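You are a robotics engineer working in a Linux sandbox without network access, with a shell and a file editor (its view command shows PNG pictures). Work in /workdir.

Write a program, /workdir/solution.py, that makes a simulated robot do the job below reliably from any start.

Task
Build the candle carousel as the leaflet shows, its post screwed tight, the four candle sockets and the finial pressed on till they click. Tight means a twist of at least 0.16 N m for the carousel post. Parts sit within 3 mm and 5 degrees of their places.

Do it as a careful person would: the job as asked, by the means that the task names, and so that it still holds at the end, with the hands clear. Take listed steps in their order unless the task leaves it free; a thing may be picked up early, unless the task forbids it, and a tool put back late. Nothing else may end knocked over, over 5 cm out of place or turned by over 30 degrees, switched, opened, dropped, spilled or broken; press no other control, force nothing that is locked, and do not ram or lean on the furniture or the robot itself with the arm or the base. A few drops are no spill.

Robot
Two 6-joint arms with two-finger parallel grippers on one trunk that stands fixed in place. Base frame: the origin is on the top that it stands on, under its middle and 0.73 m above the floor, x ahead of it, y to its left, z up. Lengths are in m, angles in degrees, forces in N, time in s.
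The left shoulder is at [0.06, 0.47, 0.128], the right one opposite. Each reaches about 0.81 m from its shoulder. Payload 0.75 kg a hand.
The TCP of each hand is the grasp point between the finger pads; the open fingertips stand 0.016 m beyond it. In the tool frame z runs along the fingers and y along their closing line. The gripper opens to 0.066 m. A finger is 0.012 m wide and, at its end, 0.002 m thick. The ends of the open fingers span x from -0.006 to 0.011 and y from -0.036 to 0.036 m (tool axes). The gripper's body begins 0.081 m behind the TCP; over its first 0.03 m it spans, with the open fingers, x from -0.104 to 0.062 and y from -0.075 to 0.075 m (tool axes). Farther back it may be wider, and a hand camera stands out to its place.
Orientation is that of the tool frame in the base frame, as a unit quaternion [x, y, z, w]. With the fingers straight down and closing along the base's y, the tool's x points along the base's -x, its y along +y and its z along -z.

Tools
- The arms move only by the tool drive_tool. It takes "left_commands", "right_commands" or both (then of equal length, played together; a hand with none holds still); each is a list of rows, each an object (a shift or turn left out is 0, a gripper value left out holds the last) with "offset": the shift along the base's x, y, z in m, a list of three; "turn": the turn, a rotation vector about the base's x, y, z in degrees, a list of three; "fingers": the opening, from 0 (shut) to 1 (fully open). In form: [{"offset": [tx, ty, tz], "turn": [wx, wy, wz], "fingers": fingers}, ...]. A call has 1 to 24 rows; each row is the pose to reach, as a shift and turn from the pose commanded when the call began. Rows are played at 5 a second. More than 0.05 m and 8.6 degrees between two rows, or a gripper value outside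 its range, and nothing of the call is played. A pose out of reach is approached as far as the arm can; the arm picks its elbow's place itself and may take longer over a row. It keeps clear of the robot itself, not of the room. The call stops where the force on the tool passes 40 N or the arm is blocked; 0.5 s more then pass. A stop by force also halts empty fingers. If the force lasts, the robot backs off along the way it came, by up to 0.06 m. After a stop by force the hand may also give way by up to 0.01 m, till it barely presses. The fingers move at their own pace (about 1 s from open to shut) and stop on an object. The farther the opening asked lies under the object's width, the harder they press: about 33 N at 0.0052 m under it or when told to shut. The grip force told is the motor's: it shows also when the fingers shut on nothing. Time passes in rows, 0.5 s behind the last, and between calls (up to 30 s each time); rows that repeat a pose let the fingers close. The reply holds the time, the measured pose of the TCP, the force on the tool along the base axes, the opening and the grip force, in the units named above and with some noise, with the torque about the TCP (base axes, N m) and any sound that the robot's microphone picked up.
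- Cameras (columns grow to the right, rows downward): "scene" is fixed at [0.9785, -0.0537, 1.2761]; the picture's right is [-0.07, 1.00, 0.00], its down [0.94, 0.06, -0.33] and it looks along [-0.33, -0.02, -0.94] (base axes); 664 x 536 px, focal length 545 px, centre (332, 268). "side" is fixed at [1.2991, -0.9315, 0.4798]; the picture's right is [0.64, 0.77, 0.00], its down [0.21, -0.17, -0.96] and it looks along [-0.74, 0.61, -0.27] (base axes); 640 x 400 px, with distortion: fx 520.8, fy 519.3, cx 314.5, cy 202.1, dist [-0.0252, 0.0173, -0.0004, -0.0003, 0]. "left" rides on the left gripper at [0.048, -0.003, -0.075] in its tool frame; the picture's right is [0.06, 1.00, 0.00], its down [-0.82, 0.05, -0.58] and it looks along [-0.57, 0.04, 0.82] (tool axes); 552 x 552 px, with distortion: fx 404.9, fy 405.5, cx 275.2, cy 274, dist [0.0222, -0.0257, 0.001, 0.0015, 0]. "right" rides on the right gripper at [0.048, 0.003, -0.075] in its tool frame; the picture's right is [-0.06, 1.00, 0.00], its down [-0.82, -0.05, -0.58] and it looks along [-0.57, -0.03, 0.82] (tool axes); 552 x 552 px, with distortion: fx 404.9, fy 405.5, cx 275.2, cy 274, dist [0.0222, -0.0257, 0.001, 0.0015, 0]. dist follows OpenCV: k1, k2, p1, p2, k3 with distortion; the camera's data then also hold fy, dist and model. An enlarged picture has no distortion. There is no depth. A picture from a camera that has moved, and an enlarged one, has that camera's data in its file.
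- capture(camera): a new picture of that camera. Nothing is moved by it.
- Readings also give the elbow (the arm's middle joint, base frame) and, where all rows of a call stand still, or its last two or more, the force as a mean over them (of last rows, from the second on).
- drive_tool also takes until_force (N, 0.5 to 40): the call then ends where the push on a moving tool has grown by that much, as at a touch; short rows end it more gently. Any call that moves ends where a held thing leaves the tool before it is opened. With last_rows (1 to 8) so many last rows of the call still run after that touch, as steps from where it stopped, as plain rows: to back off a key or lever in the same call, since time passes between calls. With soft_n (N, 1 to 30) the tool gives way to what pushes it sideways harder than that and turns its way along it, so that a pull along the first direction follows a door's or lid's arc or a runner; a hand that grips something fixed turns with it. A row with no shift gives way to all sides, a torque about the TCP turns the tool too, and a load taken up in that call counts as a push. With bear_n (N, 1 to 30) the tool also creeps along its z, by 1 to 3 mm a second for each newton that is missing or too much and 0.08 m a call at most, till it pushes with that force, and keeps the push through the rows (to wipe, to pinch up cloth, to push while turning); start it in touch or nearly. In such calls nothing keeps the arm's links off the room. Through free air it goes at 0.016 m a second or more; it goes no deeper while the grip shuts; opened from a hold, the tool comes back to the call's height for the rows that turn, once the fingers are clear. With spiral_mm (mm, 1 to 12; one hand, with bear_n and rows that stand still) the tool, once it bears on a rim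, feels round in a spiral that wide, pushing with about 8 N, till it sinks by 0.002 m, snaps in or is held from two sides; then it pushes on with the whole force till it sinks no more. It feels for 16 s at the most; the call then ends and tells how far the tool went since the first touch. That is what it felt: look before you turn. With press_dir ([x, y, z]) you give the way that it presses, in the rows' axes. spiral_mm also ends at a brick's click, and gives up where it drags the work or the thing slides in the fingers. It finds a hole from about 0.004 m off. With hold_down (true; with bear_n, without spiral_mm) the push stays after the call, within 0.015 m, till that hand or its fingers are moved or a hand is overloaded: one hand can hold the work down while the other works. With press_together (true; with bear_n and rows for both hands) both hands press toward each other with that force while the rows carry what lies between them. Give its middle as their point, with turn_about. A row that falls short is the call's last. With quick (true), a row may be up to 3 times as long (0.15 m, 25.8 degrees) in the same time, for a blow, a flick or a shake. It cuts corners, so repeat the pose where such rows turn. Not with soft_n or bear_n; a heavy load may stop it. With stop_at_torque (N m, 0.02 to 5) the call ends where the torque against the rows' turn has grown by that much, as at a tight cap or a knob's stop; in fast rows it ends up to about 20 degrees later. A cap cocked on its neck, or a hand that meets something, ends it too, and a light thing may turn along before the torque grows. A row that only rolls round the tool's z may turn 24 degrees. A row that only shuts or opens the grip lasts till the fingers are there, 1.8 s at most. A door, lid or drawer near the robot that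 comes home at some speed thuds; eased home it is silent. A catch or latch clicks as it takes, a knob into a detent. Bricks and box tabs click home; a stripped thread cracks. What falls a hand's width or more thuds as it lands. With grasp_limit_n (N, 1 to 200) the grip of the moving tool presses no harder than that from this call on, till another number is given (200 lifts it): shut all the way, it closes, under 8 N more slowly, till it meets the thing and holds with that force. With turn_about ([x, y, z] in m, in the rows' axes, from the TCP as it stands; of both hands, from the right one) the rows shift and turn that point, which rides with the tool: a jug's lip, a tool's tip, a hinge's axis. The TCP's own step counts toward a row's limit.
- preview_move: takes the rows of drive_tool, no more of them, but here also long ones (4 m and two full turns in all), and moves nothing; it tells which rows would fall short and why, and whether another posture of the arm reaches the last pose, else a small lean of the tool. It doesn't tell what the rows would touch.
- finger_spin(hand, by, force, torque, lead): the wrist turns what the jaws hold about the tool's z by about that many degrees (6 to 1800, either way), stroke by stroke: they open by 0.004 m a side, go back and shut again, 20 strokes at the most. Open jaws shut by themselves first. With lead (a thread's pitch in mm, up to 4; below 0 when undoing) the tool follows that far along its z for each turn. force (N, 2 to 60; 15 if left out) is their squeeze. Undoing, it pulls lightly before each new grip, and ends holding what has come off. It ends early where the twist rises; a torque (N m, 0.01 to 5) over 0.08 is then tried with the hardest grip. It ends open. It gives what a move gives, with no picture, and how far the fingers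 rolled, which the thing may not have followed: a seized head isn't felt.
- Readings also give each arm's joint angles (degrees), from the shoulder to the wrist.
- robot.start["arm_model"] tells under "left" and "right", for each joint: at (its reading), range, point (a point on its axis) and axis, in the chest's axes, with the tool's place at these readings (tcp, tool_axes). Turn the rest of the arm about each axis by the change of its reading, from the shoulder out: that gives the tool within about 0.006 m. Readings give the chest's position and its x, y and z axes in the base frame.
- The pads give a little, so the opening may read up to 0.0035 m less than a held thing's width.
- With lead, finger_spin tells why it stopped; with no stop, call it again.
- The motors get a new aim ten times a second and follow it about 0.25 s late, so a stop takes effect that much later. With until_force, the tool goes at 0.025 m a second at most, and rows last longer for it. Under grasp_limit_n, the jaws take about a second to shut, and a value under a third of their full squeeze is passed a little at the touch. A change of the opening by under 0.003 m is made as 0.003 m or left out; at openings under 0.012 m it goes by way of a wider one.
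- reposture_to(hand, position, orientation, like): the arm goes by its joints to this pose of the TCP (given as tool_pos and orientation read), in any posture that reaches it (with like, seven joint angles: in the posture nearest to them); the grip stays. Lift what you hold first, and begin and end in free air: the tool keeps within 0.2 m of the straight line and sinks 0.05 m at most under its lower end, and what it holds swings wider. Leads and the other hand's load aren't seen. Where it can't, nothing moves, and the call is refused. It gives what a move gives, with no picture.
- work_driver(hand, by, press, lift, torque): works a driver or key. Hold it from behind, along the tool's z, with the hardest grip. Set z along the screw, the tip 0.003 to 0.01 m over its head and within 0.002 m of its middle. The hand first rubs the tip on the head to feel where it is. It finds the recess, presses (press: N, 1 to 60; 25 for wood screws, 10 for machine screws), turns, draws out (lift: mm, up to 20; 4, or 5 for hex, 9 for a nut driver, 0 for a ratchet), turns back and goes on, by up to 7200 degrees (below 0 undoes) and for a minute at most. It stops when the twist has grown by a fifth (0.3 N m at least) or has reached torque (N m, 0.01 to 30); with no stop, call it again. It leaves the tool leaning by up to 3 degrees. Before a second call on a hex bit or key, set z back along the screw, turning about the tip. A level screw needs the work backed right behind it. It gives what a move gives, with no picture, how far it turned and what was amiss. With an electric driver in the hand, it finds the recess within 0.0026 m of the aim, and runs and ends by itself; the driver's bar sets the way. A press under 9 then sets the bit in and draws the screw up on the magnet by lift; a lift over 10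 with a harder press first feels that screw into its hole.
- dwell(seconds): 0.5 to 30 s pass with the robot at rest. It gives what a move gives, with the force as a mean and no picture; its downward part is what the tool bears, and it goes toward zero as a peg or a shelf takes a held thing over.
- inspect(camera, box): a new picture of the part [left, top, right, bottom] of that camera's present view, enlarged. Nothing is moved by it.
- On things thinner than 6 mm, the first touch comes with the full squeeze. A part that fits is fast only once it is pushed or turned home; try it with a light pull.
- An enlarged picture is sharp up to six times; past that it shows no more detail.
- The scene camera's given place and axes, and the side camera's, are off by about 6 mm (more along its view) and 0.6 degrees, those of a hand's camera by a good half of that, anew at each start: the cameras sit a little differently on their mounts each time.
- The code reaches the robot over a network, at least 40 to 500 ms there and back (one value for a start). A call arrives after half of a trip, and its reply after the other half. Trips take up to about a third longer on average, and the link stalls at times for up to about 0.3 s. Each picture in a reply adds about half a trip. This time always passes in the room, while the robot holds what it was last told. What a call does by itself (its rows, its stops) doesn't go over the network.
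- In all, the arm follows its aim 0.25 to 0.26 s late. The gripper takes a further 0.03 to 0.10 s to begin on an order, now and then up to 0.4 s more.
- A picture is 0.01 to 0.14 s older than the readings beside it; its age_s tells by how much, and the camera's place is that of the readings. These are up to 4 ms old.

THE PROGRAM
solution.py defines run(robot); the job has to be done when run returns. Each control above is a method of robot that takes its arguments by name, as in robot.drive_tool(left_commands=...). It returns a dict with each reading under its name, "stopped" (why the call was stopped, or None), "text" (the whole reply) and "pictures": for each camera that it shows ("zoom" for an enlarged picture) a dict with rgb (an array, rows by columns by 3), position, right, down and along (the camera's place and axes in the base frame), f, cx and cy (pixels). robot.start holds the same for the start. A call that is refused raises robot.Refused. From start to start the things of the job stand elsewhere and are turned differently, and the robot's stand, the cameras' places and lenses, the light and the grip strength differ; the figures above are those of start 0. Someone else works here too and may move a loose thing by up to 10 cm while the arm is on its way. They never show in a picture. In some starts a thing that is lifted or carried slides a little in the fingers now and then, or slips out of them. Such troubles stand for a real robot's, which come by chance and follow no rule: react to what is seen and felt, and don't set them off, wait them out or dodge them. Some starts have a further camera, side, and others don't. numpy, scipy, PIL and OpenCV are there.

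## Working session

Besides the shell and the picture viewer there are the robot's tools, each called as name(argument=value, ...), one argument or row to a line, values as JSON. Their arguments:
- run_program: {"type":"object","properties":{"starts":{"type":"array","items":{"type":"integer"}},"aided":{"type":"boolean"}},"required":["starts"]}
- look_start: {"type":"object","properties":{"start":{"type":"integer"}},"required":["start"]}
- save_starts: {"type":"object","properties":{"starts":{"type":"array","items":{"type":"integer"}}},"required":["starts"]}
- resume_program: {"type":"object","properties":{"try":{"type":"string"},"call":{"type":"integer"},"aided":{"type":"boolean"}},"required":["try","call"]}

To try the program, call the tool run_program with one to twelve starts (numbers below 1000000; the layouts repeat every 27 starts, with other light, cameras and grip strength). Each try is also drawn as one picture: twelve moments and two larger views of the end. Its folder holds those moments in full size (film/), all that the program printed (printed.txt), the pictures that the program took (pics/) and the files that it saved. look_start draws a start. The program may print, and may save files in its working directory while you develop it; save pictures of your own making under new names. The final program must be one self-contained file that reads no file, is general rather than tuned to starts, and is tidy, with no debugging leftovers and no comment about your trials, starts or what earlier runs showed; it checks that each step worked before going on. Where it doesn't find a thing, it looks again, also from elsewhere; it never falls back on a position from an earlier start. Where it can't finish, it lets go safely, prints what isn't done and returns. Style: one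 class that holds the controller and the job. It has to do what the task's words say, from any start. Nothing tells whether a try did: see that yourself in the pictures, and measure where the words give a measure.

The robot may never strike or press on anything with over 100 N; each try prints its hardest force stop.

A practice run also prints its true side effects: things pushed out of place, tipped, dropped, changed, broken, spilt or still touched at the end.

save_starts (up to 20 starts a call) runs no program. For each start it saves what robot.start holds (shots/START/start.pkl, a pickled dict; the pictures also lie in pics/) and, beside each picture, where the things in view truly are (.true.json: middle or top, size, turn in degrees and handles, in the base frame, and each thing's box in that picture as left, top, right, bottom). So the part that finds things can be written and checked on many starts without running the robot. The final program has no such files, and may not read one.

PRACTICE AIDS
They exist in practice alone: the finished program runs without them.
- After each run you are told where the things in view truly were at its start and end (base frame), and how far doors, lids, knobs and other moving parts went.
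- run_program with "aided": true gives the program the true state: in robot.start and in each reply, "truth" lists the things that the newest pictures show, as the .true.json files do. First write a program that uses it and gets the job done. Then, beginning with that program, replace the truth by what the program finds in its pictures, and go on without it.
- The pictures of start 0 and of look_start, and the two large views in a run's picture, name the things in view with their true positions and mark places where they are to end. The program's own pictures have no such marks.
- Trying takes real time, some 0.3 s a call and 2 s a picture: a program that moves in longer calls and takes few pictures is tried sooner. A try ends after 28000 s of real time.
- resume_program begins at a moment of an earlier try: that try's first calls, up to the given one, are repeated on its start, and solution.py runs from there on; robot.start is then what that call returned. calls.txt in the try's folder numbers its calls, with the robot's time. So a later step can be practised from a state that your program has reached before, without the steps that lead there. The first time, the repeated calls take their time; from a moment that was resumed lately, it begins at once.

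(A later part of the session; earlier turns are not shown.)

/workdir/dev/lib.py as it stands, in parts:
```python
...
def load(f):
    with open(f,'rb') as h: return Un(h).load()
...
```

```bash
cd /workdir/dev; cat p8.py h0.py e20.py
```

```text
    # ------------------------------------------------------------------------ handling

    def pick(self, hold):
        """Takes up a part; gives the arm that holds it."""
        arm, part = self.take_turn(hold.side), hold.body
        width = part.shape.grip[1]
        planned = inverse(part.pose) @ hold.tool
        self.set_fingers(arm, width + GAPE)
        self.travel(arm, posture(arm.side, backed_off(hold.tool, STAND_OFF)))
        view = self.measure(arm, {part: doubt(6, 1, 2, 4)}, 0.012, scene=False)[0]
        if part.match < 0.55:
            self.loose.remove(part)
            self.loose += spot(view, [part.shape], self.ground, self.bodies())
            raise Setback(f"the {part.shape.name} is not where it was")
        self.move(arm, backed_off(part.pose @ planned, 0.022))
        self.measure(arm, {part: doubt(1, 1, 1, 3)}, scene=False)
        self.move(arm, part.pose @ planned, 0.8 * MM, 0.006)
        self.set_fingers(arm, 0.0)
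        if not -6 * MM < arm.opening - width < 3 * MM:
            raise Setback(f"the fingers missed the {part.shape.name}")
        arm.held, arm.grip = part, frame(about_z(bearing(planned[:3, 1]) - np.pi / 2)) @ hold.grip
        self.move(arm, shifted(arm.tool, UP * LIFT), 4 * MM, 0.006)
        self.check_grip(arm)
        return arm

    def check_grip(self, arm):
        """Finds how the held part sits in the fingers: it may have slid, or swung about their closing line."""
        view, guesses = self.hand_view(arm), []
        for swung in (0, -12, 12, -25, 25, -40, 40, -60, 60):
            tool = arm.tool @ frame(about_y(swung * DEG), PAD) @ frame(position=-PAD)
            guesses.append(Body(arm.held.shape, tool @ inverse(arm.grip)))
            guesses[-1].doubt = doubt(3, 3, 6, 6)
            fit([view], guesses[-1:], self.bodies(), 0.008)
            if guesses[-1].match > 0.75:
                break
        best = max(guesses, key=lambda guess: guess.match)
        if arm.opening < EMPTY or best.match < 0.4:
            raise Setback(f"the {arm.held.shape.name} slipped")
        arm.grip = inverse(best.pose) @ arm.tool
        self.update(arm)

    def hold_at(self, arm, goal):
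        """The best way for an arm to have its part at a goal with the grip that it has, or None."""
        room = make_room([*self.bodies(), goal], self.ground)
        return best_hold(arm.side, arm.grip, goal, goal.shape.grip[1] + GAPE, goal.depth + HOVER, room)

    def tool_for(self, arm, pose, near):
        """The tool's pose, turned like another one, that puts the held part on a pose whatever its spin."""
        part = near @ inverse(arm.grip)
        return frame(swing(part[:3, 2], pose[:3, 2]) @ part[:3, :3], pose[:3, 3]) @ arm.grip

    def bring(self, arm, goal):
        """Carries the held part to just above a goal; gives the tool's pose at the goal."""
        for _ in range(3):
            hold, grip = self.hold_at(arm, goal), arm.grip
            if hold is None:
                break
            above = posture(arm.side, shifted(hold.tool, UP * (goal.depth + HOVER)))
            self.travel(arm, lifted(arm.side, above, hold.tool[2, 3] + goal.depth + 0.025))
            self.check_grip(arm)
            if norm(difference(arm.grip, grip) / doubt(3, 3, 4, 90)) < 1.5:
                tool = self.tool_for(arm, goal.pose, hold.tool)
                self.move(arm, shifted(tool, UP * (goal.depth + 0.008)))
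                return tool
        raise Setback(f"the {goal.shape.name} cannot be put there as it is held")

    def release(self, arm):
        self.relax(arm)
        self.set_fingers(arm, arm.held.shape.grip[1] + GAPE)
        arm.held = None
        self.move(arm, backed_off(arm.tool, STAND_OFF), 5 * MM, 0.006)

    def set_down(self, arm, stop):
        self.lower(arm, shifted(self.bring(arm, stop), -UP * 2 * MM))
        part = arm.held
        self.release(arm)
        self.measure(arm, {part: HELD}, 0.006, scene=False)

    def put_aside(self, arm):
        """Lifts the held part clear of whatever it is on, and sets it down on a free place."""
        part, room = arm.held, make_room(self.bodies(), self.ground)
        rise = next((rise for rise in np.arange(0, 0.17, 0.01)
                     if slack(room, [Body(part.shape, shifted(part.pose, UP * rise))]) > 5 * MM), 0.0)
        self.move(arm, shifted(arm.tool, UP * rise), 4 * MM, 0.006)
        for lying in (False, True)[:1 + bool(part.shape.tilt)]:
            holds = list(filter(None, (self.hold_at(arm, stop) for stop in find_stops(part.shape, room, lying))))
            if holds:
                return self.set_down(arm, min(holds, key=lambda hold: hold.cost).body)
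        raise Setback(f"the {part.shape.name} cannot be set down as it is held")

    def let_go(self, arm):
        """Lowers the held part, just as it hangs, onto the nearest free place."""
        part = arm.held
        place = min(find_spots(make_room(self.bodies(), self.ground)), key=lambda spot: norm(spot - SHOULDERS[arm.side]))
        tool = shifted(arm.tool, place - np.r_[middle_of(part)[:2], apply(part.pose, part.shape.cloud)[:, 2].min()])
        above = backward(arm.side, shifted(tool, UP * 0.04))
        if above is not None:
            self.travel(arm, above)
        self.lower(arm, shifted(arm.tool, -UP * (arm.tool[2, 3] - tool[2, 3])), 5 * MM)
        self.release(arm)

    def clear_hands(self):
        """Lets go of everything and takes both arms out of the way."""
        for arm in self.arms.values():
            if arm.held and arm.opening < EMPTY:
                self.loose.remove(arm.held)
                arm.held = None
            if arm.held:
                arm.failures += 1
                self.put_aside(arm) if arm.failures < 3 else self.let_go(arm)
            elif arm.shut and arm.opening > EMPTY:
                self.relax(arm)
                self.set_fingers(arm, arm.opening + GAPE)
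            arm.failures = 0
            if self.ground:
                self.withdraw(arm)
        for arm in self.arms.values():
            self.park(arm)

    # ------------------------------------------------------------------------ the steps of the leaflet

    def choose(self, shape):
        """The hold to pick up a loose part of a shape with, and the seat or the stop to take it to."""
        seats = [seat for seat in self.seats if seat.shape is shape and not seat.filled]
        parts = [part for part in self.loose if part.shape is shape]
        room = make_room(self.bodies(), self.ground)
        for seat in seats:
            seat.holds = all_holds(seat, seat.depth + HOVER, make_room([*room.bodies, seat], self.ground))
        for part in parts:
            part.holds = all_holds(part, LIFT, room, skews=(0, -15, 15, -30, 30))
        plans = [(np.inf, None, None)] + [best_carry(part, seat) for part in parts for seat in seats]
        for lying in (False, True)[:1 + bool(shape.tilt)]:
            if min(plan[0] for plan in plans) > REGRASP * (1 + lying):
                plans += [plan_carry(part, seats, room, lying) for part in parts if part.holds]
        _, hold, goal = min(plans, key=lambda plan: plan[0])
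        if hold is None:
            raise Setback(f"no {shape.name} can be reached and brought to its place")
        return hold, goal

    def anchor(self, seat):
        """The body by whose outline a seat is found."""
        return seat.host if seat.host.shape is TURNTABLE else self.base

    def line_up(self, arm, seat, near):
        """Steers the held part to just over its seat by what the cameras show; gives the tool's pose at the seat."""
        anchor = self.anchor(seat)
        for look in range(5):
            self.measure(arm, {anchor: STEADY if anchor is self.base else doubt(0.5, 0.3, 0.3, 4), arm.held: HELD}, 0.0 if look else 0.004)
            if anchor.match < 0.45:
                raise Setback(f"the {anchor.shape.name} is not where it was")
            if arm.held.match < 0.5:
                self.check_grip(arm)
            tool = self.tool_for(arm, seat.pose, near)
            above = shifted(tool, UP * (seat.depth + 3 * MM))
            error = difference(above, arm.tool)
            self.move(arm, above, 0.6 * MM)
            if look and norm(error * [1, 1, 0.3, 0.02, 0.02, 0.02]) < 1.5 * MM:
                break
        return tool

    def insert(self, arm, seat):
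        """Puts the held part on its seat, as far as it goes without force."""
        part, near = arm.held, self.bring(arm, seat)
        seat.clicks = self.clicks
        for _ in range(4):
            self.lower(arm, self.line_up(arm, seat, near))
            self.measure(arm, {self.anchor(seat): STEADY, part: HELD}, 0.003)
            sideways, height, _ = misplacement(seat, part.pose)
            if sideways < 2.5 * MM and height < min(0.72 * seat.depth, 7 * MM):
                break
            self.move(arm, shifted(arm.tool, UP * (seat.depth + 5 * MM - height)), pace=0.006)
        else:
            raise Setback(f"the {seat.shape.name} does not go onto its seat")
        self.release(arm)
        self.loose.remove(part)
        seat.pose, seat.filled = part.pose, True
        self.inspect_seat(arm, seat)
        seat.done = seat.shape not in (*PRESSING, POST)

    def inspect_seat(self, arm, seat):
        """Gives how high a part sits over its home; one that sits wrong counts as loose again."""
        self.measure(arm, {self.anchor(seat): STEADY, seat: doubt(1.5, 2, 3, 10)}, 0.004)
        sideways, height, tilt = misplacement(seat, seat.pose)
        fastened = seat.shape in (*PRESSING, POST)
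        if seat.match < 0.45 or sideways > 2.5 * MM or tilt > (7 if fastened else 4) * DEG or height > (6.5 if fastened else 2.5) * MM:
            self.loose.append(Body(seat.shape, seat.pose))
            self.vacate(seat)
            raise Setback(f"the {seat.shape.name} does not sit right")
        return height

    def vacate(self, seat):
        seat.offset, seat.filled, seat.done = seat.home, False, False
        for guest in self.seats:
            if guest.host is seat:
                self.vacate(guest)

    def press(self, seat):
        """Presses a part home with the shut fingers till it clicks."""
        height, points = PRESSING[seat.shape]
        home = Body(seat.shape, seat.home, seat.host)
        room = make_room([body for body in self.bodies() if body is not seat], self.ground)
        holds = [best_hold(side, grasp(height, lean, np.array(point) * MM), home, 0.0, 0.03, room)
                 for side in SHOULDERS for lean, point in points.items()]
        hold = min(filter(None, holds), key=lambda hold: hold.cost, default=None)
        if hold is None:
            raise Setback(f"the {seat.shape.name} cannot be reached to press it")
        arm, planned = self.take_turn(hold.side), inverse(home.pose) @ hold.tool
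        self.set_fingers(arm, 0.0)
        self.travel(arm, posture(arm.side, shifted(hold.tool, UP * 0.03)))
        self.inspect_seat(arm, seat)
        if self.clicks == seat.clicks:
            self.move(arm, shifted(home.pose @ planned, UP * 0.016), 1 * MM)
            self.measure(arm, {self.base: STEADY, seat: HELD}, scene=False)
            self.move(arm, shifted(home.pose @ planned, UP * 0.014), 0.7 * MM)
            self.lower(arm, home.pose @ planned)
            if self.clicks == seat.clicks:
                self.bear_down(arm, home.pose @ planned, range(3, 27, 2))
            self.relax(arm)
            self.move(arm, shifted(arm.tool, UP * 0.025), 4 * MM, 0.006)
        if self.inspect_seat(arm, seat) > (0.6 if self.clicks == seat.clicks else 2.0) * MM:
            seat.clicks = self.clicks
            raise Setback(f"the {seat.shape.name} has not clicked home")
        seat.offset, seat.done = seat.home, True

    def take_post(self, post, grips, opening, enough, favour):
        """Puts one open hand round the post and the other one firmly on the base; gives the first one's sweep."""
        hub = frame(position=post.pose[:3, 3])
        sweeps = find_sweeps(hub, grips, opening, make_room(self.bodies(), self.ground), enough)
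        for sweep in sorted(sweeps, key=lambda sweep: -sweep.merit - favour.get(sweep.side, 0.0)):
            if brace := best_brace(sweep, self.base, self.bodies(), self.ground):
                break
        else:
            raise Setback("the post cannot be reached to turn it")
        arm, helper = self.take_turn(sweep.side), self.arms[brace.side]
        tool = frame(about_z(sweep.start)) @ sweep.grip
        self.set_fingers(arm, opening)
        self.travel(arm, posture(arm.side, backed_off(hub @ tool, 0.03)))
        self.inspect_seat(arm, post)
        self.move(arm, backed_off(shifted(tool, post.pose[:3, 3]), 0.008))
        self.set_fingers(helper, 0.0)
        self.travel(helper, posture(helper.side, shifted(brace.tool, UP * 0.02)))
        self.move(helper, brace.tool)
        self.lower(helper, shifted(brace.tool, -UP * 0.009))
        self.bear_down(helper, helper.tool, (5, 10, 15))
        return sweep

    def orbit(self, arm, hub, grip, start, end, push):
        """Swings the hand round the axis of a hub; gives the torque about that axis that the wrist ends with."""
        angles = np.linspace(start, end, int(abs(end - start) / (4 * DEG)) + 2)
        self.follow(arm, [posture(arm.side, hub @ frame(about_z(angle)) @ grip) for angle in angles], 0.01, push)
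        return arm.torques[5] / arm.tool[2, 2]

    def stroke(self, post, sweep, stages):
        """Turns the post by one swing of the hand; gives the twist at each stage, less the wrist's friction."""
        arm = self.arms[sweep.side]
        self.measure(arm, {self.base: STEADY, post: doubt(0.5, 1, 0.5, 0.01)}, scene=False)
        hub, marks = frame(position=post.pose[:3, 3]), np.linspace(sweep.start, sweep.end, stages + 1)
        self.move(arm, hub @ frame(about_z(sweep.start)) @ sweep.grip, 0.8 * MM)
        self.set_fingers(arm, 0.0)
        if not 0 < sweep.opening - arm.opening < 15 * MM:
            raise Setback("the fingers missed the post")
        forth = [self.orbit(arm, hub, sweep.grip, *span, 2.0 / stages ** 2) for span in zip(marks, marks[1:])]
        self.relax(arm)
        self.set_fingers(arm, sweep.opening)
        back = [self.orbit(arm, hub, sweep.grip, *span, 0.0) for span in zip(marks[::-1], marks[-2::-1])]
        return list(np.add(forth, np.mean(back)))

    def screw(self, post):
        """Runs the post down its thread by the shaft, till the fingers slip on it."""
        sweep = self.take_post(post, [grasp(45 * MM, lean) for lean in (30, 35, 40, 45)], 18 * MM, 135 * DEG, {})
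        turns_left = 1.5
        for _ in range(40):
            self.stroke(post, sweep, 1)
            down = misplacement(post, post.pose)[1] < PITCH
            turns_left = turns_left - (sweep.start - sweep.end) / (2 * np.pi) if down else 1.5
            if turns_left < 0:
                post.offset, post.screwed = post.home, True
                return
        raise Setback("the post does not go down its thread")

    def tighten(self, post):
        """Twists the post by its wide foot, with the stronger hand, till the wrist feels that it is tight."""
        for arm in self.arms.values():
            self.set_fingers(arm, 0.0)
        favour = {side: arm.squeeze / 4 for side, arm in self.arms.items()}
        sweep = self.take_post(post, [grasp(8.5 * MM, lean) for lean in (-42, -44)], 34 * MM, 45 * DEG, favour)
        twists = []
        for _ in range(12):
            twists += self.stroke(post, sweep, 3)
            if len(twists) >= 12 and np.mean(twists[-9:]) >= TIGHT:
                break
        self.twist = np.mean(twists[-9:])
        post.offset, post.done = post.home, True

    # ------------------------------------------------------------------------ the job

    def advance(self):
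        """Does the next step of the leaflet, or a part of it; tells whether there was one."""
        seat = min((seat for seat in self.seats if not seat.done), default=None,
                   key=lambda seat: (ORDER.index(seat.shape), not seat.filled))
        if seat is None:
            return False
        if not seat.filled:
            hold, seat = self.choose(seat.shape)
            arm = self.pick(hold)
            if seat.host is None:
                self.set_down(arm, seat)
                return True
            self.insert(arm, seat)
            seat.screwed = False
        if seat.shape in PRESSING:
            self.press(seat)
        elif seat.shape is POST:
            self.tighten(seat) if seat.screwed else self.screw(seat)
        return True

    def build(self):
        most, attempts = 0, 0
        while attempts < PATIENCE:
            attempts += 1
            try:
                self.clear_hands()
                self.survey()
                if not self.calibrated:
                    self.calibrate()
                    self.fixtures, self.loose = [], []
                elif not self.advance():
                    break
            except (Setback, self.robot.Refused) as setback:
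                print("Setback:", setback)
            if (done := sum(seat.done for seat in self.seats)) > most:
                most, attempts = done, 0


# ---- development hooks
import pickle, time, os, argparse, traceback
np.set_printoptions(linewidth=200, suppress=True, precision=2)
E6 = np.repeat([MM, DEG], 3)
def truth_bodies(truth):
    out=[]
    for t in truth:
        n=t['name']; S=[s for k,s in (('base',BASE),('socket',SOCKET),('post',POST),('turntable',TURNTABLE),('figure',FIGURE),('wheel',WHEEL),('finial',FINIAL),('carousel candle',CANDLE)) if k in n]
        if not S: continue
        S=S[0]; tilt=t.get('tilt',0)*DEG
        R=about_z((t['yaw']-90)*DEG)@about_y(tilt) if tilt>.2 else about_z(t['yaw']*DEG)
        out.append(Body(S,frame(R,np.array(t['centre'])-R[:,2]*S.height/2)))
    return out
SHAPES={s.name:s for s in [BASE,*ORDER]}
LIMBS=[*FINGERS,PALM,*LINKS]
class Spy:
    def __init__(s,r): s.r=r; s.start=r.start; s.Refused=r.Refused; s.n=0; s.last=r.start; s.pics=[]
    def __getattr__(s,k):
        def call(**kw):
            s.n+=1; r=getattr(s.r,k)(**kw)
            if r.get('pictures'): s.pics.append(r); s.pic=r
            else: s.last=r
            return r
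        return call
class Pk(pickle.Pickler):
    def persistent_id(s,o):
        if isinstance(o,Record):
            for k,v in SHAPES.items():
                if o is v: return k
            for k,v in enumerate(LIMBS):
                if o is v: return k
    def reducer_override(s,o):
        if type(o) is Record: return (SimpleNamespace,(),dict(vars(o)))
        if type(o) is Body: return (argparse.Namespace,(),dict(vars(o)))
        return NotImplemented
class Un(pickle.Unpickler):
    def persistent_load(s,k): return SHAPES[k] if isinstance(k,str) else LIMBS[k]
    def find_class(s,m,n): return Record if n=='SimpleNamespace' else (lambda: Body.__new__(Body)) if n=='Namespace' else super().find_class(m,n)
def dump(o,f):
    with open(f,'wb') as h: Pk(h).dump(o)
def load(f):
    with open(f,'rb') as h: return Un(h).load()
def slim(v): return Record(**{**vars(v),'image':v.image.round().astype(np.uint8),'edge_maps':None})
class Dev(Carousel):
    """logs, checkpoints and comparison with the truth; true=True takes the survey from the truth"""
    def __init__(s,robot,state=None,true=False,stop=None):
        s.k=0; s.t0=time.time()
        if state:
            vars(s).update(load(state)); s.robot=Spy(robot); s.robot.start=s.start0; s.robot.n=s.n0
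        else: super().__init__(Spy(robot))
        s.true=true; s.stop=stop; s.t0=time.time()
    def log(s,*a):
        with open('log.txt','a') as f: print('[%d %ds]'%(s.robot.n,time.time()-s.t0),*a,file=f)
    def save(s,name):
        d={k:v for k,v in vars(s).items() if k not in('robot','samples','follow','stop')}; d['start0']=s.robot.start; d['n0']=s.robot.n
        d['start0']={**s.robot.start,'pictures':{'scene':s.robot.start['pictures']['scene']}}
        if s.ground: d['ground']=Record(**{**vars(s.ground),'height':s.ground.height.astype(np.float32)})
        dump(d,name+'.pkl')
    def truths(s,n):
        return [t for r in s.robot.pics[n:] for t in r.get('truth',[])]
    def versus(s,b,truth):
        T=[t for t in truth_bodies(truth) if t.shape is b.shape]
        if not T: return ''
        t=min(T,key=lambda t:norm(middle_of(t)-middle_of(b))); d=(middle_of(b)-middle_of(t))/MM
        y=''
        if b.shape.period: y=' y%.0f'%(((bearing(b.pose[:3,0])-bearing(t.pose[:3,0]))/b.shape.period+.5)%1*b.shape.period/DEG-b.shape.period/DEG/2)
        return ' vs(%.1f %.1f %.1f t%.0f/%.0f%s)'%(*d,angle_between(b.pose[:3,2],UP)/DEG,angle_between(t.pose[:3,2],UP)/DEG,y)
    def measure(s,arm,doubts,search=0.0,scene=True):
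        bodies=list(doubts); before=[b.pose for b in bodies]; t0=arm.tool; n=len(s.robot.pics)
        views=super().measure(arm,doubts,search,scene); s.k+=1; truth=s.truths(n); s.robot.pics=[]
        dump(dict(views=[slim(v) for v in views],bodies=[Body(b.shape,b.pose) for b in bodies],before=before,t0=t0,others=[Body(b.shape,b.pose) for b in s.bodies() if b not in bodies and b.shape.name in SHAPES],truth=truth),'m%03d.pkl'%s.k)
        f=lambda d:'%.1fmm %.1fd'%(norm(d[:3])/MM,norm(d[3:])/DEG)
        s.log('  m%d'%s.k,'tool',f(difference(arm.tool,t0)),*['| %s %s m%.2f%s'%(b.shape.name[:4],f(difference(b.pose,p)),b.match,s.versus(b,truth)) for b,p in zip(bodies,before)])
        return views
    def check_grip(s,arm):
        g=arm.grip; n=len(s.robot.pics); super().check_grip(arm); d=difference(inverse(arm.grip),inverse(g))
        s.log('  grip',(d/E6).round(1),'w%.1f G%.0f'%(arm.opening/MM,arm.squeeze),s.versus(arm.held,s.truths(n)))
    def survey(s):
        if s.stop and s.stop(s): raise KeyboardInterrupt
        s.save('c%d'%s.robot.n); s.log('SURVEY c%d'%s.robot.n,'done',sum(q.done for q in s.seats))
        if not s.true: return super().survey()
        v=s.scene_view(); B=truth_bodies(s.robot.pic['truth'])
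        if s.base is None: s.base=[b for b in B if b.shape is BASE][0]; s.seats=make_seats(s.base)
        for q in s.seats:
            if q.filled and q.shape is TURNTABLE:
                t=[b for b in B if b.shape is TURNTABLE][0]; a=(bearing(t.pose[:3,0])-bearing(q.pose[:3,0])+np.pi/3)%(2*np.pi/3)-np.pi/3; q.pose=q.pose@frame(about_z(a))
        s.loose=[b for b in B if b.shape is not BASE and not any(o.filled and o.shape is b.shape and norm(middle_of(o)-middle_of(b))<.012 for o in s.seats)]
        s.ground=map_ground(v)
        if not s.fixtures: s.fixtures=find_leaflet(v,s.ground)+find_rack([b for b in B if b.shape is CANDLE])
    def choose(s,shape):
        h,g=super().choose(shape); s.log('CHOOSE',shape.name,h.side,'lean%.0f'%(angle_between(h.grip[:3,2],-UP)/DEG*np.sign(h.grip[0,2])),'c%.1f'%h.cost,(h.body.pose[:3,3]/MM).round(),'' if standing(h.body) else 'LYING','->','seat' if g.host else 'stop',(g.pose[:3,3]/MM).round(),'' if standing(g) else 'LYING'); return h,g
    def lower(s,arm,tool,*a):
        n=s.robot.n; super().lower(arm,tool,*a); s.log('  lowered',s.robot.n-n,'calls',(difference(arm.tool,tool)/E6).round(1))
    def bear_down(s,arm,tool,p):
        n=s.robot.n; super().bear_down(arm,tool,p); s.log('  bore',list(p)[s.robot.n-n-1],'N',(difference(arm.tool,tool)/E6).round(1),'clicks',s.clicks,s.robot.last[arm.side+'_wrist_force'])
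    def inspect_seat(s,arm,seat):
        h=super().inspect_seat(arm,seat); s.log('  sits',(np.array(misplacement(seat,seat.pose))/[MM,MM,DEG]).round(1)); return h
    def take_post(s,*a):
        w=super().take_post(*a); s.log('SWEEP',w.side,'%.0f..%.0f'%(w.start/DEG,w.end/DEG),[round(a.squeeze) for a in s.arms.values()]); return w
    def stroke(s,post,w,n):
        r=super().stroke(post,w,n); s.log('  stroke',np.array(r),'h%.1f'%(misplacement(post,post.pose)[1]/MM),[t['yaw'] for t in s.robot.pic.get('truth',[]) if t['name'][9:] in('base','post')]); return r
    def note(s,r):
        if r.get('stopped') or r.get('heard'): s.log('  !!',r.get('stopped'),r.get('heard'))
        return super().note(r)
    def advance(s):
        try: return super().advance()
        except (Setback,s.robot.Refused) as e: s.log('SETBACK',e); raise
    def clear_hands(s):
        try: return super().clear_hands()
        except (Setback,s.robot.Refused) as e: s.log('SETBACK in clear',e); raise
    def go(s):
        s.t0=time.time()
        try: s.build()
        except KeyboardInterrupt: s.save('c%d'%s.robot.n)
        except Exception: s.log(traceback.format_exc()); print(traceback.format_exc()[-900:])
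        print('calls',s.robot.n,'done',sum(q.done for q in s.seats),'%ds'%(time.time()-s.t0))
def run(robot):
    Dev(robot,true=True).go()
```

View /workdir/start0/pics/000_scene.png

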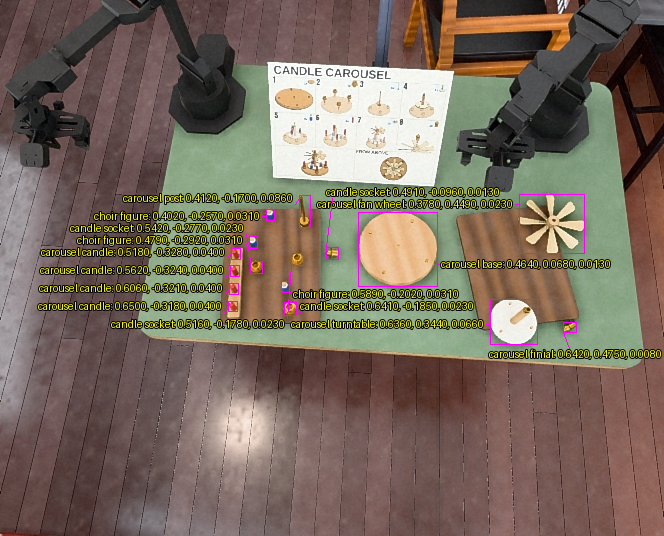

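```bash
cd /workdir; ls runs | tr '\n' ' '; ls shots/0 shots/0/pics; python - <<'E'
import json
d=json.load(open('/workdir/shots/0/pics/000_scene.true.json'))
for t in (d if isinstance(d,list) else d.get('things',d)): print(t)
E
cat dev/vm.py dev/dbg.py dev/t_spot.py
```

```text
001_start0 004_start0 005_start0 005_start2 005_start5 006_start1 007_start0 008_start1 009_start0 010_start0 010_start1 010_start11 010_start14 010_start15 010_start16 010_start2 010_start3 010_start4 010_start6 010_start8 010_start9 011_start0 012_start0 013_start0 014_start0 015_start0 016_start0 017_start0 018_start0 019_start0 020_start0 021_start0 022_start0 023_start0 024_start0 025_start0 026_start0 027_start12 027_start13 027_start2 027_start5 027_start7 027_start9 028_start0 028_start2 028_start8 shots/0:
pics
start.pkl

shots/0/pics:
000_left.json
000_left.png
000_left.true.json
000_right.json
000_right.png
000_right.true.json
000_scene.json
000_scene.png
000_scene.true.json
000_side.json
000_side.png
000_side.true.json
{'name': 'carousel base', 'centre': [0.464, 0.068, 0.013], 'size': [0.196, 0.196, 0.026], 'yaw': -160.0, 'tilt': 0, 'foot_top_z': [0.0, 0.026], 'box': [358, 212, 437, 286]}
{'name': 'carousel candle', 'centre': [0.65, -0.318, 0.04], 'size': [0.014, 0.014, 0.059], 'yaw': 94.0, 'tilt': 0, 'foot_top_z': [0.01, 0.069], 'box': [228, 301, 237, 311]}
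{'name': 'carousel candle', 'centre': [0.606, -0.321, 0.04], 'size': [0.014, 0.014, 0.059], 'yaw': 94.0, 'tilt': 0, 'foot_top_z': [0.01, 0.069], 'box': [229, 283, 238, 294]}
{'name': 'carousel candle', 'centre': [0.562, -0.324, 0.04], 'size': [0.014, 0.014, 0.059], 'yaw': 94.0, 'tilt': 0, 'foot_top_z': [0.01, 0.069], 'box': [230, 265, 239, 276]}
{'name': 'carousel candle', 'centre': [0.518, -0.328, 0.04], 'size': [0.014, 0.014, 0.059], 'yaw': 94.0, 'tilt': 0, 'foot_top_z': [0.01, 0.069], 'box': [231, 248, 240, 259]}
{'name': 'carousel turntable', 'centre': [0.636, 0.344, 0.066], 'size': [0.108, 0.108, 0.111], 'yaw': 160.0, 'tilt': 0, 'foot_top_z': [0.01, 0.121], 'box': [490, 299, 537, 344]}
{'name': 'choir figure', 'centre': [0.479, -0.292, 0.031], 'size': [0.018, 0.018, 0.042], 'yaw': -136.0, 'tilt': 0, 'foot_top_z': [0.01, 0.052], 'box': [249, 236, 257, 248]}
{'name': 'choir figure', 'centre': [0.402, -0.257, 0.031], 'size': [0.018, 0.018, 0.042], 'yaw': -53.0, 'tilt': 0, 'foot_top_z': [0.01, 0.052], 'box': [266, 209, 274, 220]}
{'name': 'choir figure', 'centre': [0.589, -0.202, 0.031], 'size': [0.018, 0.018, 0.042], 'yaw': 136.0, 'tilt': 0, 'foot_top_z': [0.01, 0.052], 'box': [281, 281, 289, 292]}
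{'name': 'carousel fan wheel', 'centre': [0.378, 0.449, 0.023], 'size': [0.16, 0.16, 0.026], 'yaw': 43.0, 'tilt': 0, 'foot_top_z': [0.01, 0.036], 'box': [519, 194, 584, 253]}
{'name': 'carousel post', 'centre': [0.412, -0.17, 0.086], 'size': [0.026, 0.026, 0.152], 'yaw': 94.0, 'tilt': 0, 'foot_top_z': [0.01, 0.162], 'box': [299, 195, 310, 227]}
{'name': 'candle socket', 'centre': [0.542, -0.277, 0.023], 'size': [0.03, 0.03, 0.026], 'yaw': 105.0, 'tilt': 0, 'foot_top_z': [0.01, 0.036], 'box': [250, 261, 262, 273]}
{'name': 'candle socket', 'centre': [0.641, -0.185, 0.023], 'size': [0.03, 0.03, 0.026], 'yaw': -88.0, 'tilt': 0, 'foot_top_z': [0.01, 0.036], 'box': [284, 302, 296, 315]}
{'name': 'candle socket', 'centre': [0.491, -0.096, 0.013], 'size': [0.03, 0.03, 0.026], 'yaw': -1.0, 'tilt': 106, 'foot_top_z': [-0.008, 0.035], 'box': [326, 247, 338, 259]}
{'name': 'candle socket', 'centre': [0.516, -0.178, 0.023], 'size': [0.03, 0.03, 0.026], 'yaw': 62.0, 'tilt': 0, 'foot_top_z': [0.01, 0.036], 'box': [291, 253, 303, 265]}
{'name': 'carousel finial', 'centre': [0.642, 0.475, 0.008], 'size': [0.017, 0.017, 0.032], 'yaw': 36.0, 'tilt': 87, 'foot_top_z': [-0.004, 0.021], 'box': [563, 322, 576, 332]}
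import sys
from lib import *
from dbg import draw,sheet,label
# vm.py RUN k[:view[:body[:z_mm[:half_mm]]]] .. : crops of the measurements with contours (RUN may also come as RUN/k)
run=sys.argv[1]; ims=[]; N=int(os.environ.get('N',400))
for a in sys.argv[2:]:
    r=run
    if '/' in a: r,a=a.split('/')
    f=a.split(':'); k,vi,bi,Z,half=[float(x) for x in f]+[0,0,-1,15,35][len(f):]
    m=load(f'runs/{r}/m%03d.pkl'%k); v=m['views'][int(vi)]
    v.image=v.image.astype(np.float32); b=m['bodies'][int(bi)]; P=apply(b.pose,UP*Z*MM); u=project(v,P); z=N/(2*half*MM*pixels_per_metre(v,P))
    A=np.array([[z,0,N/2-z*u[0]],[0,z,N/2-z*u[1]]]); im=cv2.warpAffine(np.clip(255*(v.image/255)**.7,0,255).astype(np.uint8),A,(N,N),flags=cv2.INTER_CUBIC)
    if not os.environ.get('RAW'):
      for b in m['bodies']:
        for p in contour(v,[b],m['bodies']+m['others']).pixels: cv2.circle(im,tuple(np.round((p*z+A[:,2])*16).astype(int)),10,(0,255,255),-1,cv2.LINE_AA,4)
    ims.append(label(im,a))
sheet(ims,int(os.environ.get('C',3)))
"""development drawing helpers (import after the library)"""
import cv2, numpy as np
def rgb(v): return np.clip(v.image,0,255).astype(np.uint8)
def draw(v,outs,z=1,col=(0,255,255),im=None):
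    im=cv2.resize(rgb(v),None,fx=z,fy=z,interpolation=cv2.INTER_CUBIC) if im is None else im
    for c in outs:
        for u in c.pixels: cv2.circle(im,tuple(np.round(((u+.5)*z-.5)*16).astype(int)),8,col,-1,cv2.LINE_AA,4)
    return im
def label(im,t):
    cv2.rectangle(im,(0,0),(9*len(t),18),(0,0,0),-1); cv2.putText(im,t,(2,14),0,.5,(255,255,0),1,cv2.LINE_AA); return im
def sheet(ims,cols,size=None,out='/tmp/m.png'):
    if size: ims=[cv2.resize(i,(size,size*i.shape[0]//i.shape[1]),interpolation=cv2.INTER_AREA) for i in ims]
    h=max(i.shape[0] for i in ims); w=max(i.shape[1] for i in ims); W=np.zeros((h*((len(ims)+cols-1)//cols),w*cols,3),np.uint8)
    for k,i in enumerate(ims): W[k//cols*h:k//cols*h+i.shape[0],k%cols*w:k%cols*w+i.shape[1]]=i
    cv2.imwrite(out,W[...,::-1])
def truth_bodies(L,truth):
    out=[]
    for t in truth:
        n=t['name']; S=[s for k,s in (('base',L.BASE),('socket',L.SOCKET),('post',L.POST),('turntable',L.TURNTABLE),('figure',L.FIGURE),('wheel',L.WHEEL),('finial',L.FINIAL),('carousel candle',L.CANDLE)) if k in n]
        if not S: continue
        S=S[0]; h=S.cloud[:,2].max(); tilt=t.get('tilt',0)*L.DEG
        R=L.about_z((t['yaw']-90)*L.DEG)@L.about_y(tilt) if tilt>.2 else L.about_z(t['yaw']*L.DEG)
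        p=np.array(t['centre'])-R[:,2]*h/2
        out.append(L.Record(shape=S,pose=L.frame(R,p),doubt=L.FIXED))
    return out
import sys,pickle,time
import lib as L
from lib import *
from dbg import *
np.set_printoptions(linewidth=200,suppress=True,precision=3)
ALL=[BASE,SOCKET,POST,TURNTABLE,FIGURE,CANDLE,WHEEL,FINIAL]; ims=[]
for s in (0,1,3,4,8,11,15,16):
    log=pickle.load(open(f'runs/010_start{s}/log.pkl','rb')); B=truth_bodies(L,log[0]['truth']); p=log[0]['pictures']['scene']; v=make_view(p,camera_pose(p)); v.doubt=doubt(6,10,.6,.6)
    big=[b for b in B if b.shape in(BASE,TURNTABLE,WHEEL)]; fit([v],big,B,search=.03,reaches=(8,6,4,3,2)); v.doubt=FIXED
    t=time.time(); g=map_ground(v); fx=find_leaflet(v,g); found=[]; t1=time.time()
    for r in log[1:]: w=make_view(r['pictures']['zoom'],v.pose); found+=spot(w,ALL,g,fx+found)
    fx+=find_rack([b for b in found if b.shape is CANDLE]); out=''
    for b in B:
        c=min((f for f in found if f.shape is b.shape),key=lambda f:norm(middle_of(f)-middle_of(b)),default=None)
        e=norm(middle_of(c)-middle_of(b))*1000 if c else 999; a=angle_between(c.pose[:3,2],b.pose[:3,2])/DEG if c else 999
        if e>3 or a>6 or c.match<.6 or c.share<.55: out+=' | %s %.0fmm %.0fdeg m%.2f s%.2f'%(b.shape.name,e,a,c.match if c else 0,c.share if c else 0)
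    print(s,len(found),'%.1fs %.1fs'%(t1-t,time.time()-t1),fx[0].pose[:2,3],round(bearing(fx[0].pose[:3,0])/DEG),round(np.ptp(fx[0].shape.cloud[:,1])-.02,3),out)
    im=draw(v,[contour(v,b) for b in fx+found]+[Record(pixels=project(v,g.rim+UP*.003))]); ims.append(im)
sheet(ims[:6],3,520)
```

```bash
cd /workdir; for r in 019 020 021 022 023; do echo "== $r"; ls runs/${r}_start0 | tr '\n' ' '; echo; head -c 1500 runs/${r}_start0/printed.txt; done; grep -n "SURVEY" runs/028_start2/log.txt | tr '\n' ';'
```

```text
== 019
calls.txt drive.pkl film film.png land.txt m007.pkl m008.pkl m009.pkl pics printed.txt s4.pkl s5.pkl solution.py 
m7 tool [-0.1  0.4 -0.3 -0.   0.1  0. ] post [-1.4  0.8  0.  -0.1  0.   0. ] 0.83 base [-1.3  0.8  0.   0.  -0.  -0.3] 0.88
left 459.0447456930253 399.04474569302533
[-32.08  27.08  99.83 -60.28  37.11 -86.37]
m8 tool [-0.6  1.  -0.8  0.   0.  -0.3] post [ 0.1 -0.1 -0.1  0.  -0.2 -0. ] 0.91 base [-0.  -0.1 -0.  -0.  -0.   0. ] 0.85
m9 tool [ 0.  -0.1  0.3 -0.   0.1  0. ] post [-0.3  0.   0.1 -0.1  0.  -0. ] 0.95 base [-0.1  0.2 -0.   0.  -0.  -0.2] 0.94
width 0.0244
saved s4 call 266
0 lag [-0.   0.  -0.  -0.1 -0.   0.1] tau [-0.04 -0.07 -0.05] err [-0.2  0.3 -0.2  0.1  0.   0. ]
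a8 lag [ 0.1 -0.   0.2 -0.4  0.   0.6] tau [-0.07 -0.11 -0.07] err [ 0.3 -0.4  0.1  0.2  0.1  0.1]
 base [0.452, 0.081, 0.013] y-165 t0 post [0.452, 0.081, 0.092] y-17 t0
a16 lag [ 0.   0.  -0.1  0.2  0.2  0.4] tau [-0.14 -0.15 -0.12] err [ 0.2 -0.5 -0.1 -0.1  0.3  0.5]
 base [0.452, 0.081, 0.013] y-166 t0 post [0.452, 0.081, 0.092] y-24 t0
a24 lag [-0.1  0.3 -0.4 -0.   0.4  0.2] tau [-0.07 -0.05 -0.1 ] err [ 0.5  1.2  0.1  0.2 -0.   0.5]
 base [0.452, 0.083, 0.013] y-169 t0 post [0.452, 0.083, 0.092] y-31 t0
a32 lag [-0.1 -0.   0.2 -0.3 -0.1  0.3] tau [-0.02 -0.   -0.01] err [ 0.9  0.8  0.   0.3 -0.   0. ]
 base [0.453, 0.082, 0.013] y-174 t0 post [0.452, 0.082, 0.092] y-39 t0
a40 lag [-0.1  0.   0.2 -0.2 -0.   0.4] tau [-0.1  -0.05 -0.07] err [1.  0.7 0.3 0.2 0.1 0.3]
 base [0.453, 0.082, 0.013] y-179 t0 post [0.453, 0.082, 0.092] y-46 t0
a48 lag [-0.   0.3 -0.1 -0.4 -0.1  0.3] tau [ 0.03 -0.03 -0.== 020
calls.txt drive.pkl film film.png land.txt m001.pkl pics printed.txt solution.py 
m1 tool [ 0.  0.  0.  0. -0.  0.] sock [-0.9 -0.8 -0.   0.  -0.  -0. ] 0.01
Traceback (most recent call last):
  File "solution.py", line 1481, in run
    part,hold,seat=c.choose(SOCKET); arm=c.pick(part,hold); near=c.bring(arm,seat); tool=c.line_up(arm,seat,near,seat.depth+.003)
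                                         ~~~~~~^^^^^^^^^^^
  File "solution.py", line 1296, in pick
    raise Setback(f"the {part.shape.name} is not where it was")
<run_path>.Setback: the socket is not where it was
== 021
calls.txt drive.pkl film film.png land.txt m001.pkl m002.pkl m003.pkl m004.pkl m005.pkl m006.pkl pics printed.txt s1.pkl s2.pkl solution.py 
m1 tool [-0. -0. -0. -0.  0. -0.] sock [ 0.6  1.4  0.  -0.1  0.  -0. ] 0.01
setback the socket is not where it was
m2 tool [ 0.  -0.  -0.4 -0.   0.  -0. ] sock [-1.   0.2  0.3  0.4 -0.4  0. ] 0.92
m3 tool [ 0.   0.1  0.   0.  -0.   0. ] sock [-0.  -0.1  0.  -0.   0.1  0. ] 0.84
m4 tool [ 0.   0.1 -0.3 -0.   0.   0. ] sock [-0.1 -0.3  0.7  0.4  0.4  0. ] 0.87
m5 tool [-0.1 -0.3  0.2  0.2 -0.   0.1] sock [-0.1 -0.2  0.1  0.   0.1 -0. ] 0.77 base [ 0. -0.  0.  0.  0. -0.] 0.84
m6 tool [ 0.2  0.1 -0.3  0.1  0.   0. ] sock [ 0.2  0.1 -0.3  0.   0.  -0. ] 0.77 base [ 0.  0.  0.  0.  0. -0.] 0.84
lean 15.338399711278685 [53.23 43.62 56.72 -5.36 65.24 18.9 ]
saved s1 call 78
low foot [ 0.4 -0.7  3.4] tilt [-0.5 -0.2] pad [ 0.2  0.4 21.1] F [8. 3. 4.] lag [ 0.1  0.5  0.1 -0.2  0.   0.3]
saved s2 call 89
rel foot [ 0.  -0.7  3.3] tilt [-0.57 -0.14] 0.84 tip [-2.7  0.1 38.4] F [5. 2. 0.]
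touch foot [-0.1 -0.8  2.7] tilt [-4.35  5.74] 0.77 tip [ 1.3 -1.4 26.2] F [-6. -3. -3.]
p4 foot [-0.2 -1.1  2.6] tilt [-9.28  7.2 ] 0.79 tip [ 0.4 -1.  23.8] F [10.  3.  6.]
p7 foot [-0.5 -1.   2.7] tilt [-11.18   6.65] 0.78 tip [-0.3 -0.4 23.4] F [4. 0. 7.]
p10 foot [-0.1 -1.   2.4] tilt [-12.19   4.83] 0.83 tip [-1.1 -0.2 23. ] F [-1. -0. 10.]
p13 foot [-0.2 -1.1  2.4] tilt [-12.85   4.13] 0.85 tip [-1.7 -0.1 22.9] F [-2. -1. 12.]
p16 foot [ 0.  -1.1  2.4] tilt [-13.97   2.46] 0.84 tip [-2.6 -0.  22.5] F [-6. -1. 14.]
p19 foot [-0.3 -1.2  2.5] tilt [-15.29   3.46] 0.85 tip [-2.5  0.3 22.3] F [ 4.  1.== 022
calls.txt drive.pkl film film.png land.txt pics printed.txt solution.py 
rel foot [-0.1 -0.5  3.4] tilt [-0.44 -0.22] 0.81 tip [-0.2  0.1 43.5] mouth [ 7.7 -0.4 24.6] F [5. 1. 1.]
touch foot [-0.2 -0.6  3.4] tilt [-0.87  1.28] 0.81 tip [ 0.   0.2 26.7] mouth [ 3.  -0.5  8.5] F [-4. -0.  1.]
p3 foot [-0.2 -0.8  3.3] tilt [-1.13 -2.52] 0.80 tip [-1.2  0.2 25.5] mouth [ 3.1 -0.5  7.4] F [-4. -0.  3.]
p5 foot [-0.2 -0.7  3.2] tilt [-1.06 -2.81] 0.80 tip [-1.3  0.2 25.2] mouth [ 3.2 -0.4  7.1] F [0. 1. 6.]
p7 foot [ 0.  -0.9  2.6] tilt [-0.74 -3.26] 0.79 tip [-1.2 -0.3 24.3] mouth [ 3.1 -0.4  6.9] F [2. 2. 8.]
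p9 foot [ 0.  -0.7  1.5] tilt [-0.54 -4.38] 0.81 tip [-1.7 -0.1 23.1] mouth [ 3.1 -0.3  6.8] F [ 5.  3. 12.]
p11 foot [ 0.3 -0.8  0.2] tilt [ 0.1  -6.29] 0.84 tip [-2.4 -0.6 22. ] mouth [ 3.1 -0.3  7.1] F [-9. -2. 13.]
p13 foot [ 0.3 -0.8  0. ] tilt [ 0.31 -6.38] 0.84 tip [-2.5 -0.6 22. ] mouth [ 3.1 -0.3  7.3] F [-11.  -2.  16.]
p15 foot [ 0.4 -0.7 -0. ] tilt [ 0.52 -5.79] 0.85 tip [-2.1 -0.7 22.1] mouth [ 3.1 -0.3  7.3] F [-5. -1. 22.]
p17 foot [-1.  -0.8  0.5] tilt [ 0.43 -2.86] 0.80 tip [-2.  -0.7 22.1] mouth [ 3.1 -0.3  6.8] F [-7. -0. 26.]
p19 foot [ 0.3 -1.  -0.1] tilt [ 0.34 -2.34] 0.80 tip [-0.4 -0.9 21.3] mouth [ 3.2 -0.3  6.6] F [-12.  -2.  21.]
p21 foot [ 0.2 -0.8 -0.2] tilt [ 0.29 -1.82] 0.78 tip [-0.2 -0.6 21.2] mouth [ 3.2 -0.4  6.5] F [-17.  -4.  23.]
Traceback (most recent call last):
calls.txt drive.pkl film film.png land.txt pics printed.txt s3.pkl solution.py texts.txt 
touch foot [ 0.1 -0.7  2.7] tilt [-2.68 -1.54] 0.76 tip [-0.6  1.  28.8] F [-2.  1.  5.] [-0.  -0.   0.1]
p3 foot [ 0.1 -0.8  2.5] tilt [-3.26 -2.3 ] 0.80 tip [-0.9  1.1 28.4] F [ 7.  2. 10.] [ 0.2 -0.1 -0.1]
p5 foot [ 0.1 -0.9  2.5] tilt [-2.91 -3.57] 0.81 tip [-1.5  0.9 28.4] F [-3. -0.  6.] [-0.2  0.2  0.1]
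p7 foot [ 0.2 -0.9  2.2] tilt [-2.1  -3.91] 0.78 tip [-1.6  0.4 28.1] F [-11.  -2.   4.] [-0.3  0.2  0. ]
p9 foot [ 0.3 -0.7  0.2] tilt [ 0.39 -4.47] 0.83 tip [-1.6 -0.6 25.6] F [-11.  -2.   7.] [-0.3  0.4  0.1]
p11 foot [ 0.3 -0.7  0.1] tilt [ 0.42 -3.87] 0.82 tip [-1.4 -0.6 25.6] F [-11.  -3.  11.] [-0.3  0.2 -0.2]
p13 foot [ 0.2 -0.7 -0.3] tilt [ 0.31 -2.85] 0.80 tip [-1.  -0.6 25.2] F [-6. -1. 17.] [-0.3  0.2  0.1]
p15 foot [ 0.2 -0.6 -0.3] tilt [-0.02 -2.17] 0.80 tip [-0.6 -0.3 25.1] F [-14.  -4.  15.] [ 0.   0.  -0.1]
p17 foot [ 0.2 -0.7 -0.3] tilt [ 0.37 -2.37] 0.81 tip [-0.7 -0.4 25.1] F [-13.  -3.  16.] [-0.1  0.1 -0.1]
p0 foot [-0.  -0.3 -1.1] tilt [-0.86 -3.25] 0.24 tip [ 6.3 -0.  27.3] F [3. 1. 5.] [ 0.8 -0.8 -0. ]
end foot [-1.   2.3 -1.4] tilt [-1.04 -2.44] 0.30 tip [ 1.1  0.5 43.5] F [8. 2. 1.] [-0.1 -0.2  0.1]
 base [0.468, 0.071, 0.013] y-159 t0 socket [0.437, 0.0, 0.029] y110 t1 socket [0.641, -0.185, 0.023] y-88 t0 socket [0.491, -0.096, 0.013] y-1 t106 socket [0.59, -0.15, 0.023] y62 t0
saved s3 call 125
1:[3 6s] SURVEY c3 done 0;2:[49 100s] SURVEY c49 done 0;26:[133 240s] SURVEY c133 done 1;46:[194 329s] SURVEY c194 done 2;71:[289 487s] SURVEY c289 done 3;83:[337 573s] SURVEY c337 done 3;111:[451 751s] SURVEY c451 done 4;150:[618 1182s] SURVEY c618 done 4;164:[687 1353s] SURVEY c687 done 5;176:[773 1542s] SURVEY c773 done 6;188:[809 1611s] SURVEY c809 done 7;200:[853 1697s] SURVEY c853 done 8;208:[879 1752s] SURVEY c879 done 8;220:[918 1822s] SURVEY c918 done 9;232:[958 1910s] SURVEY c958 done 9;244:[997 1994s] SURVEY c997 done 9;256:[1035 2083s] SURVEY c1035 done 9;268:[1080 2192s] SURVEY c1080 done 9;280:[1115 2266s] SURVEY c1115 done 9;293:[1159 2365s] SURVEY c1159 done 9;309:[1222 2524s] SURVEY c1222 done 9;321:[1271 2649s] SURVEY c1271 done 9;334:[1313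 2743s] SURVEY c1313 done 9;
```

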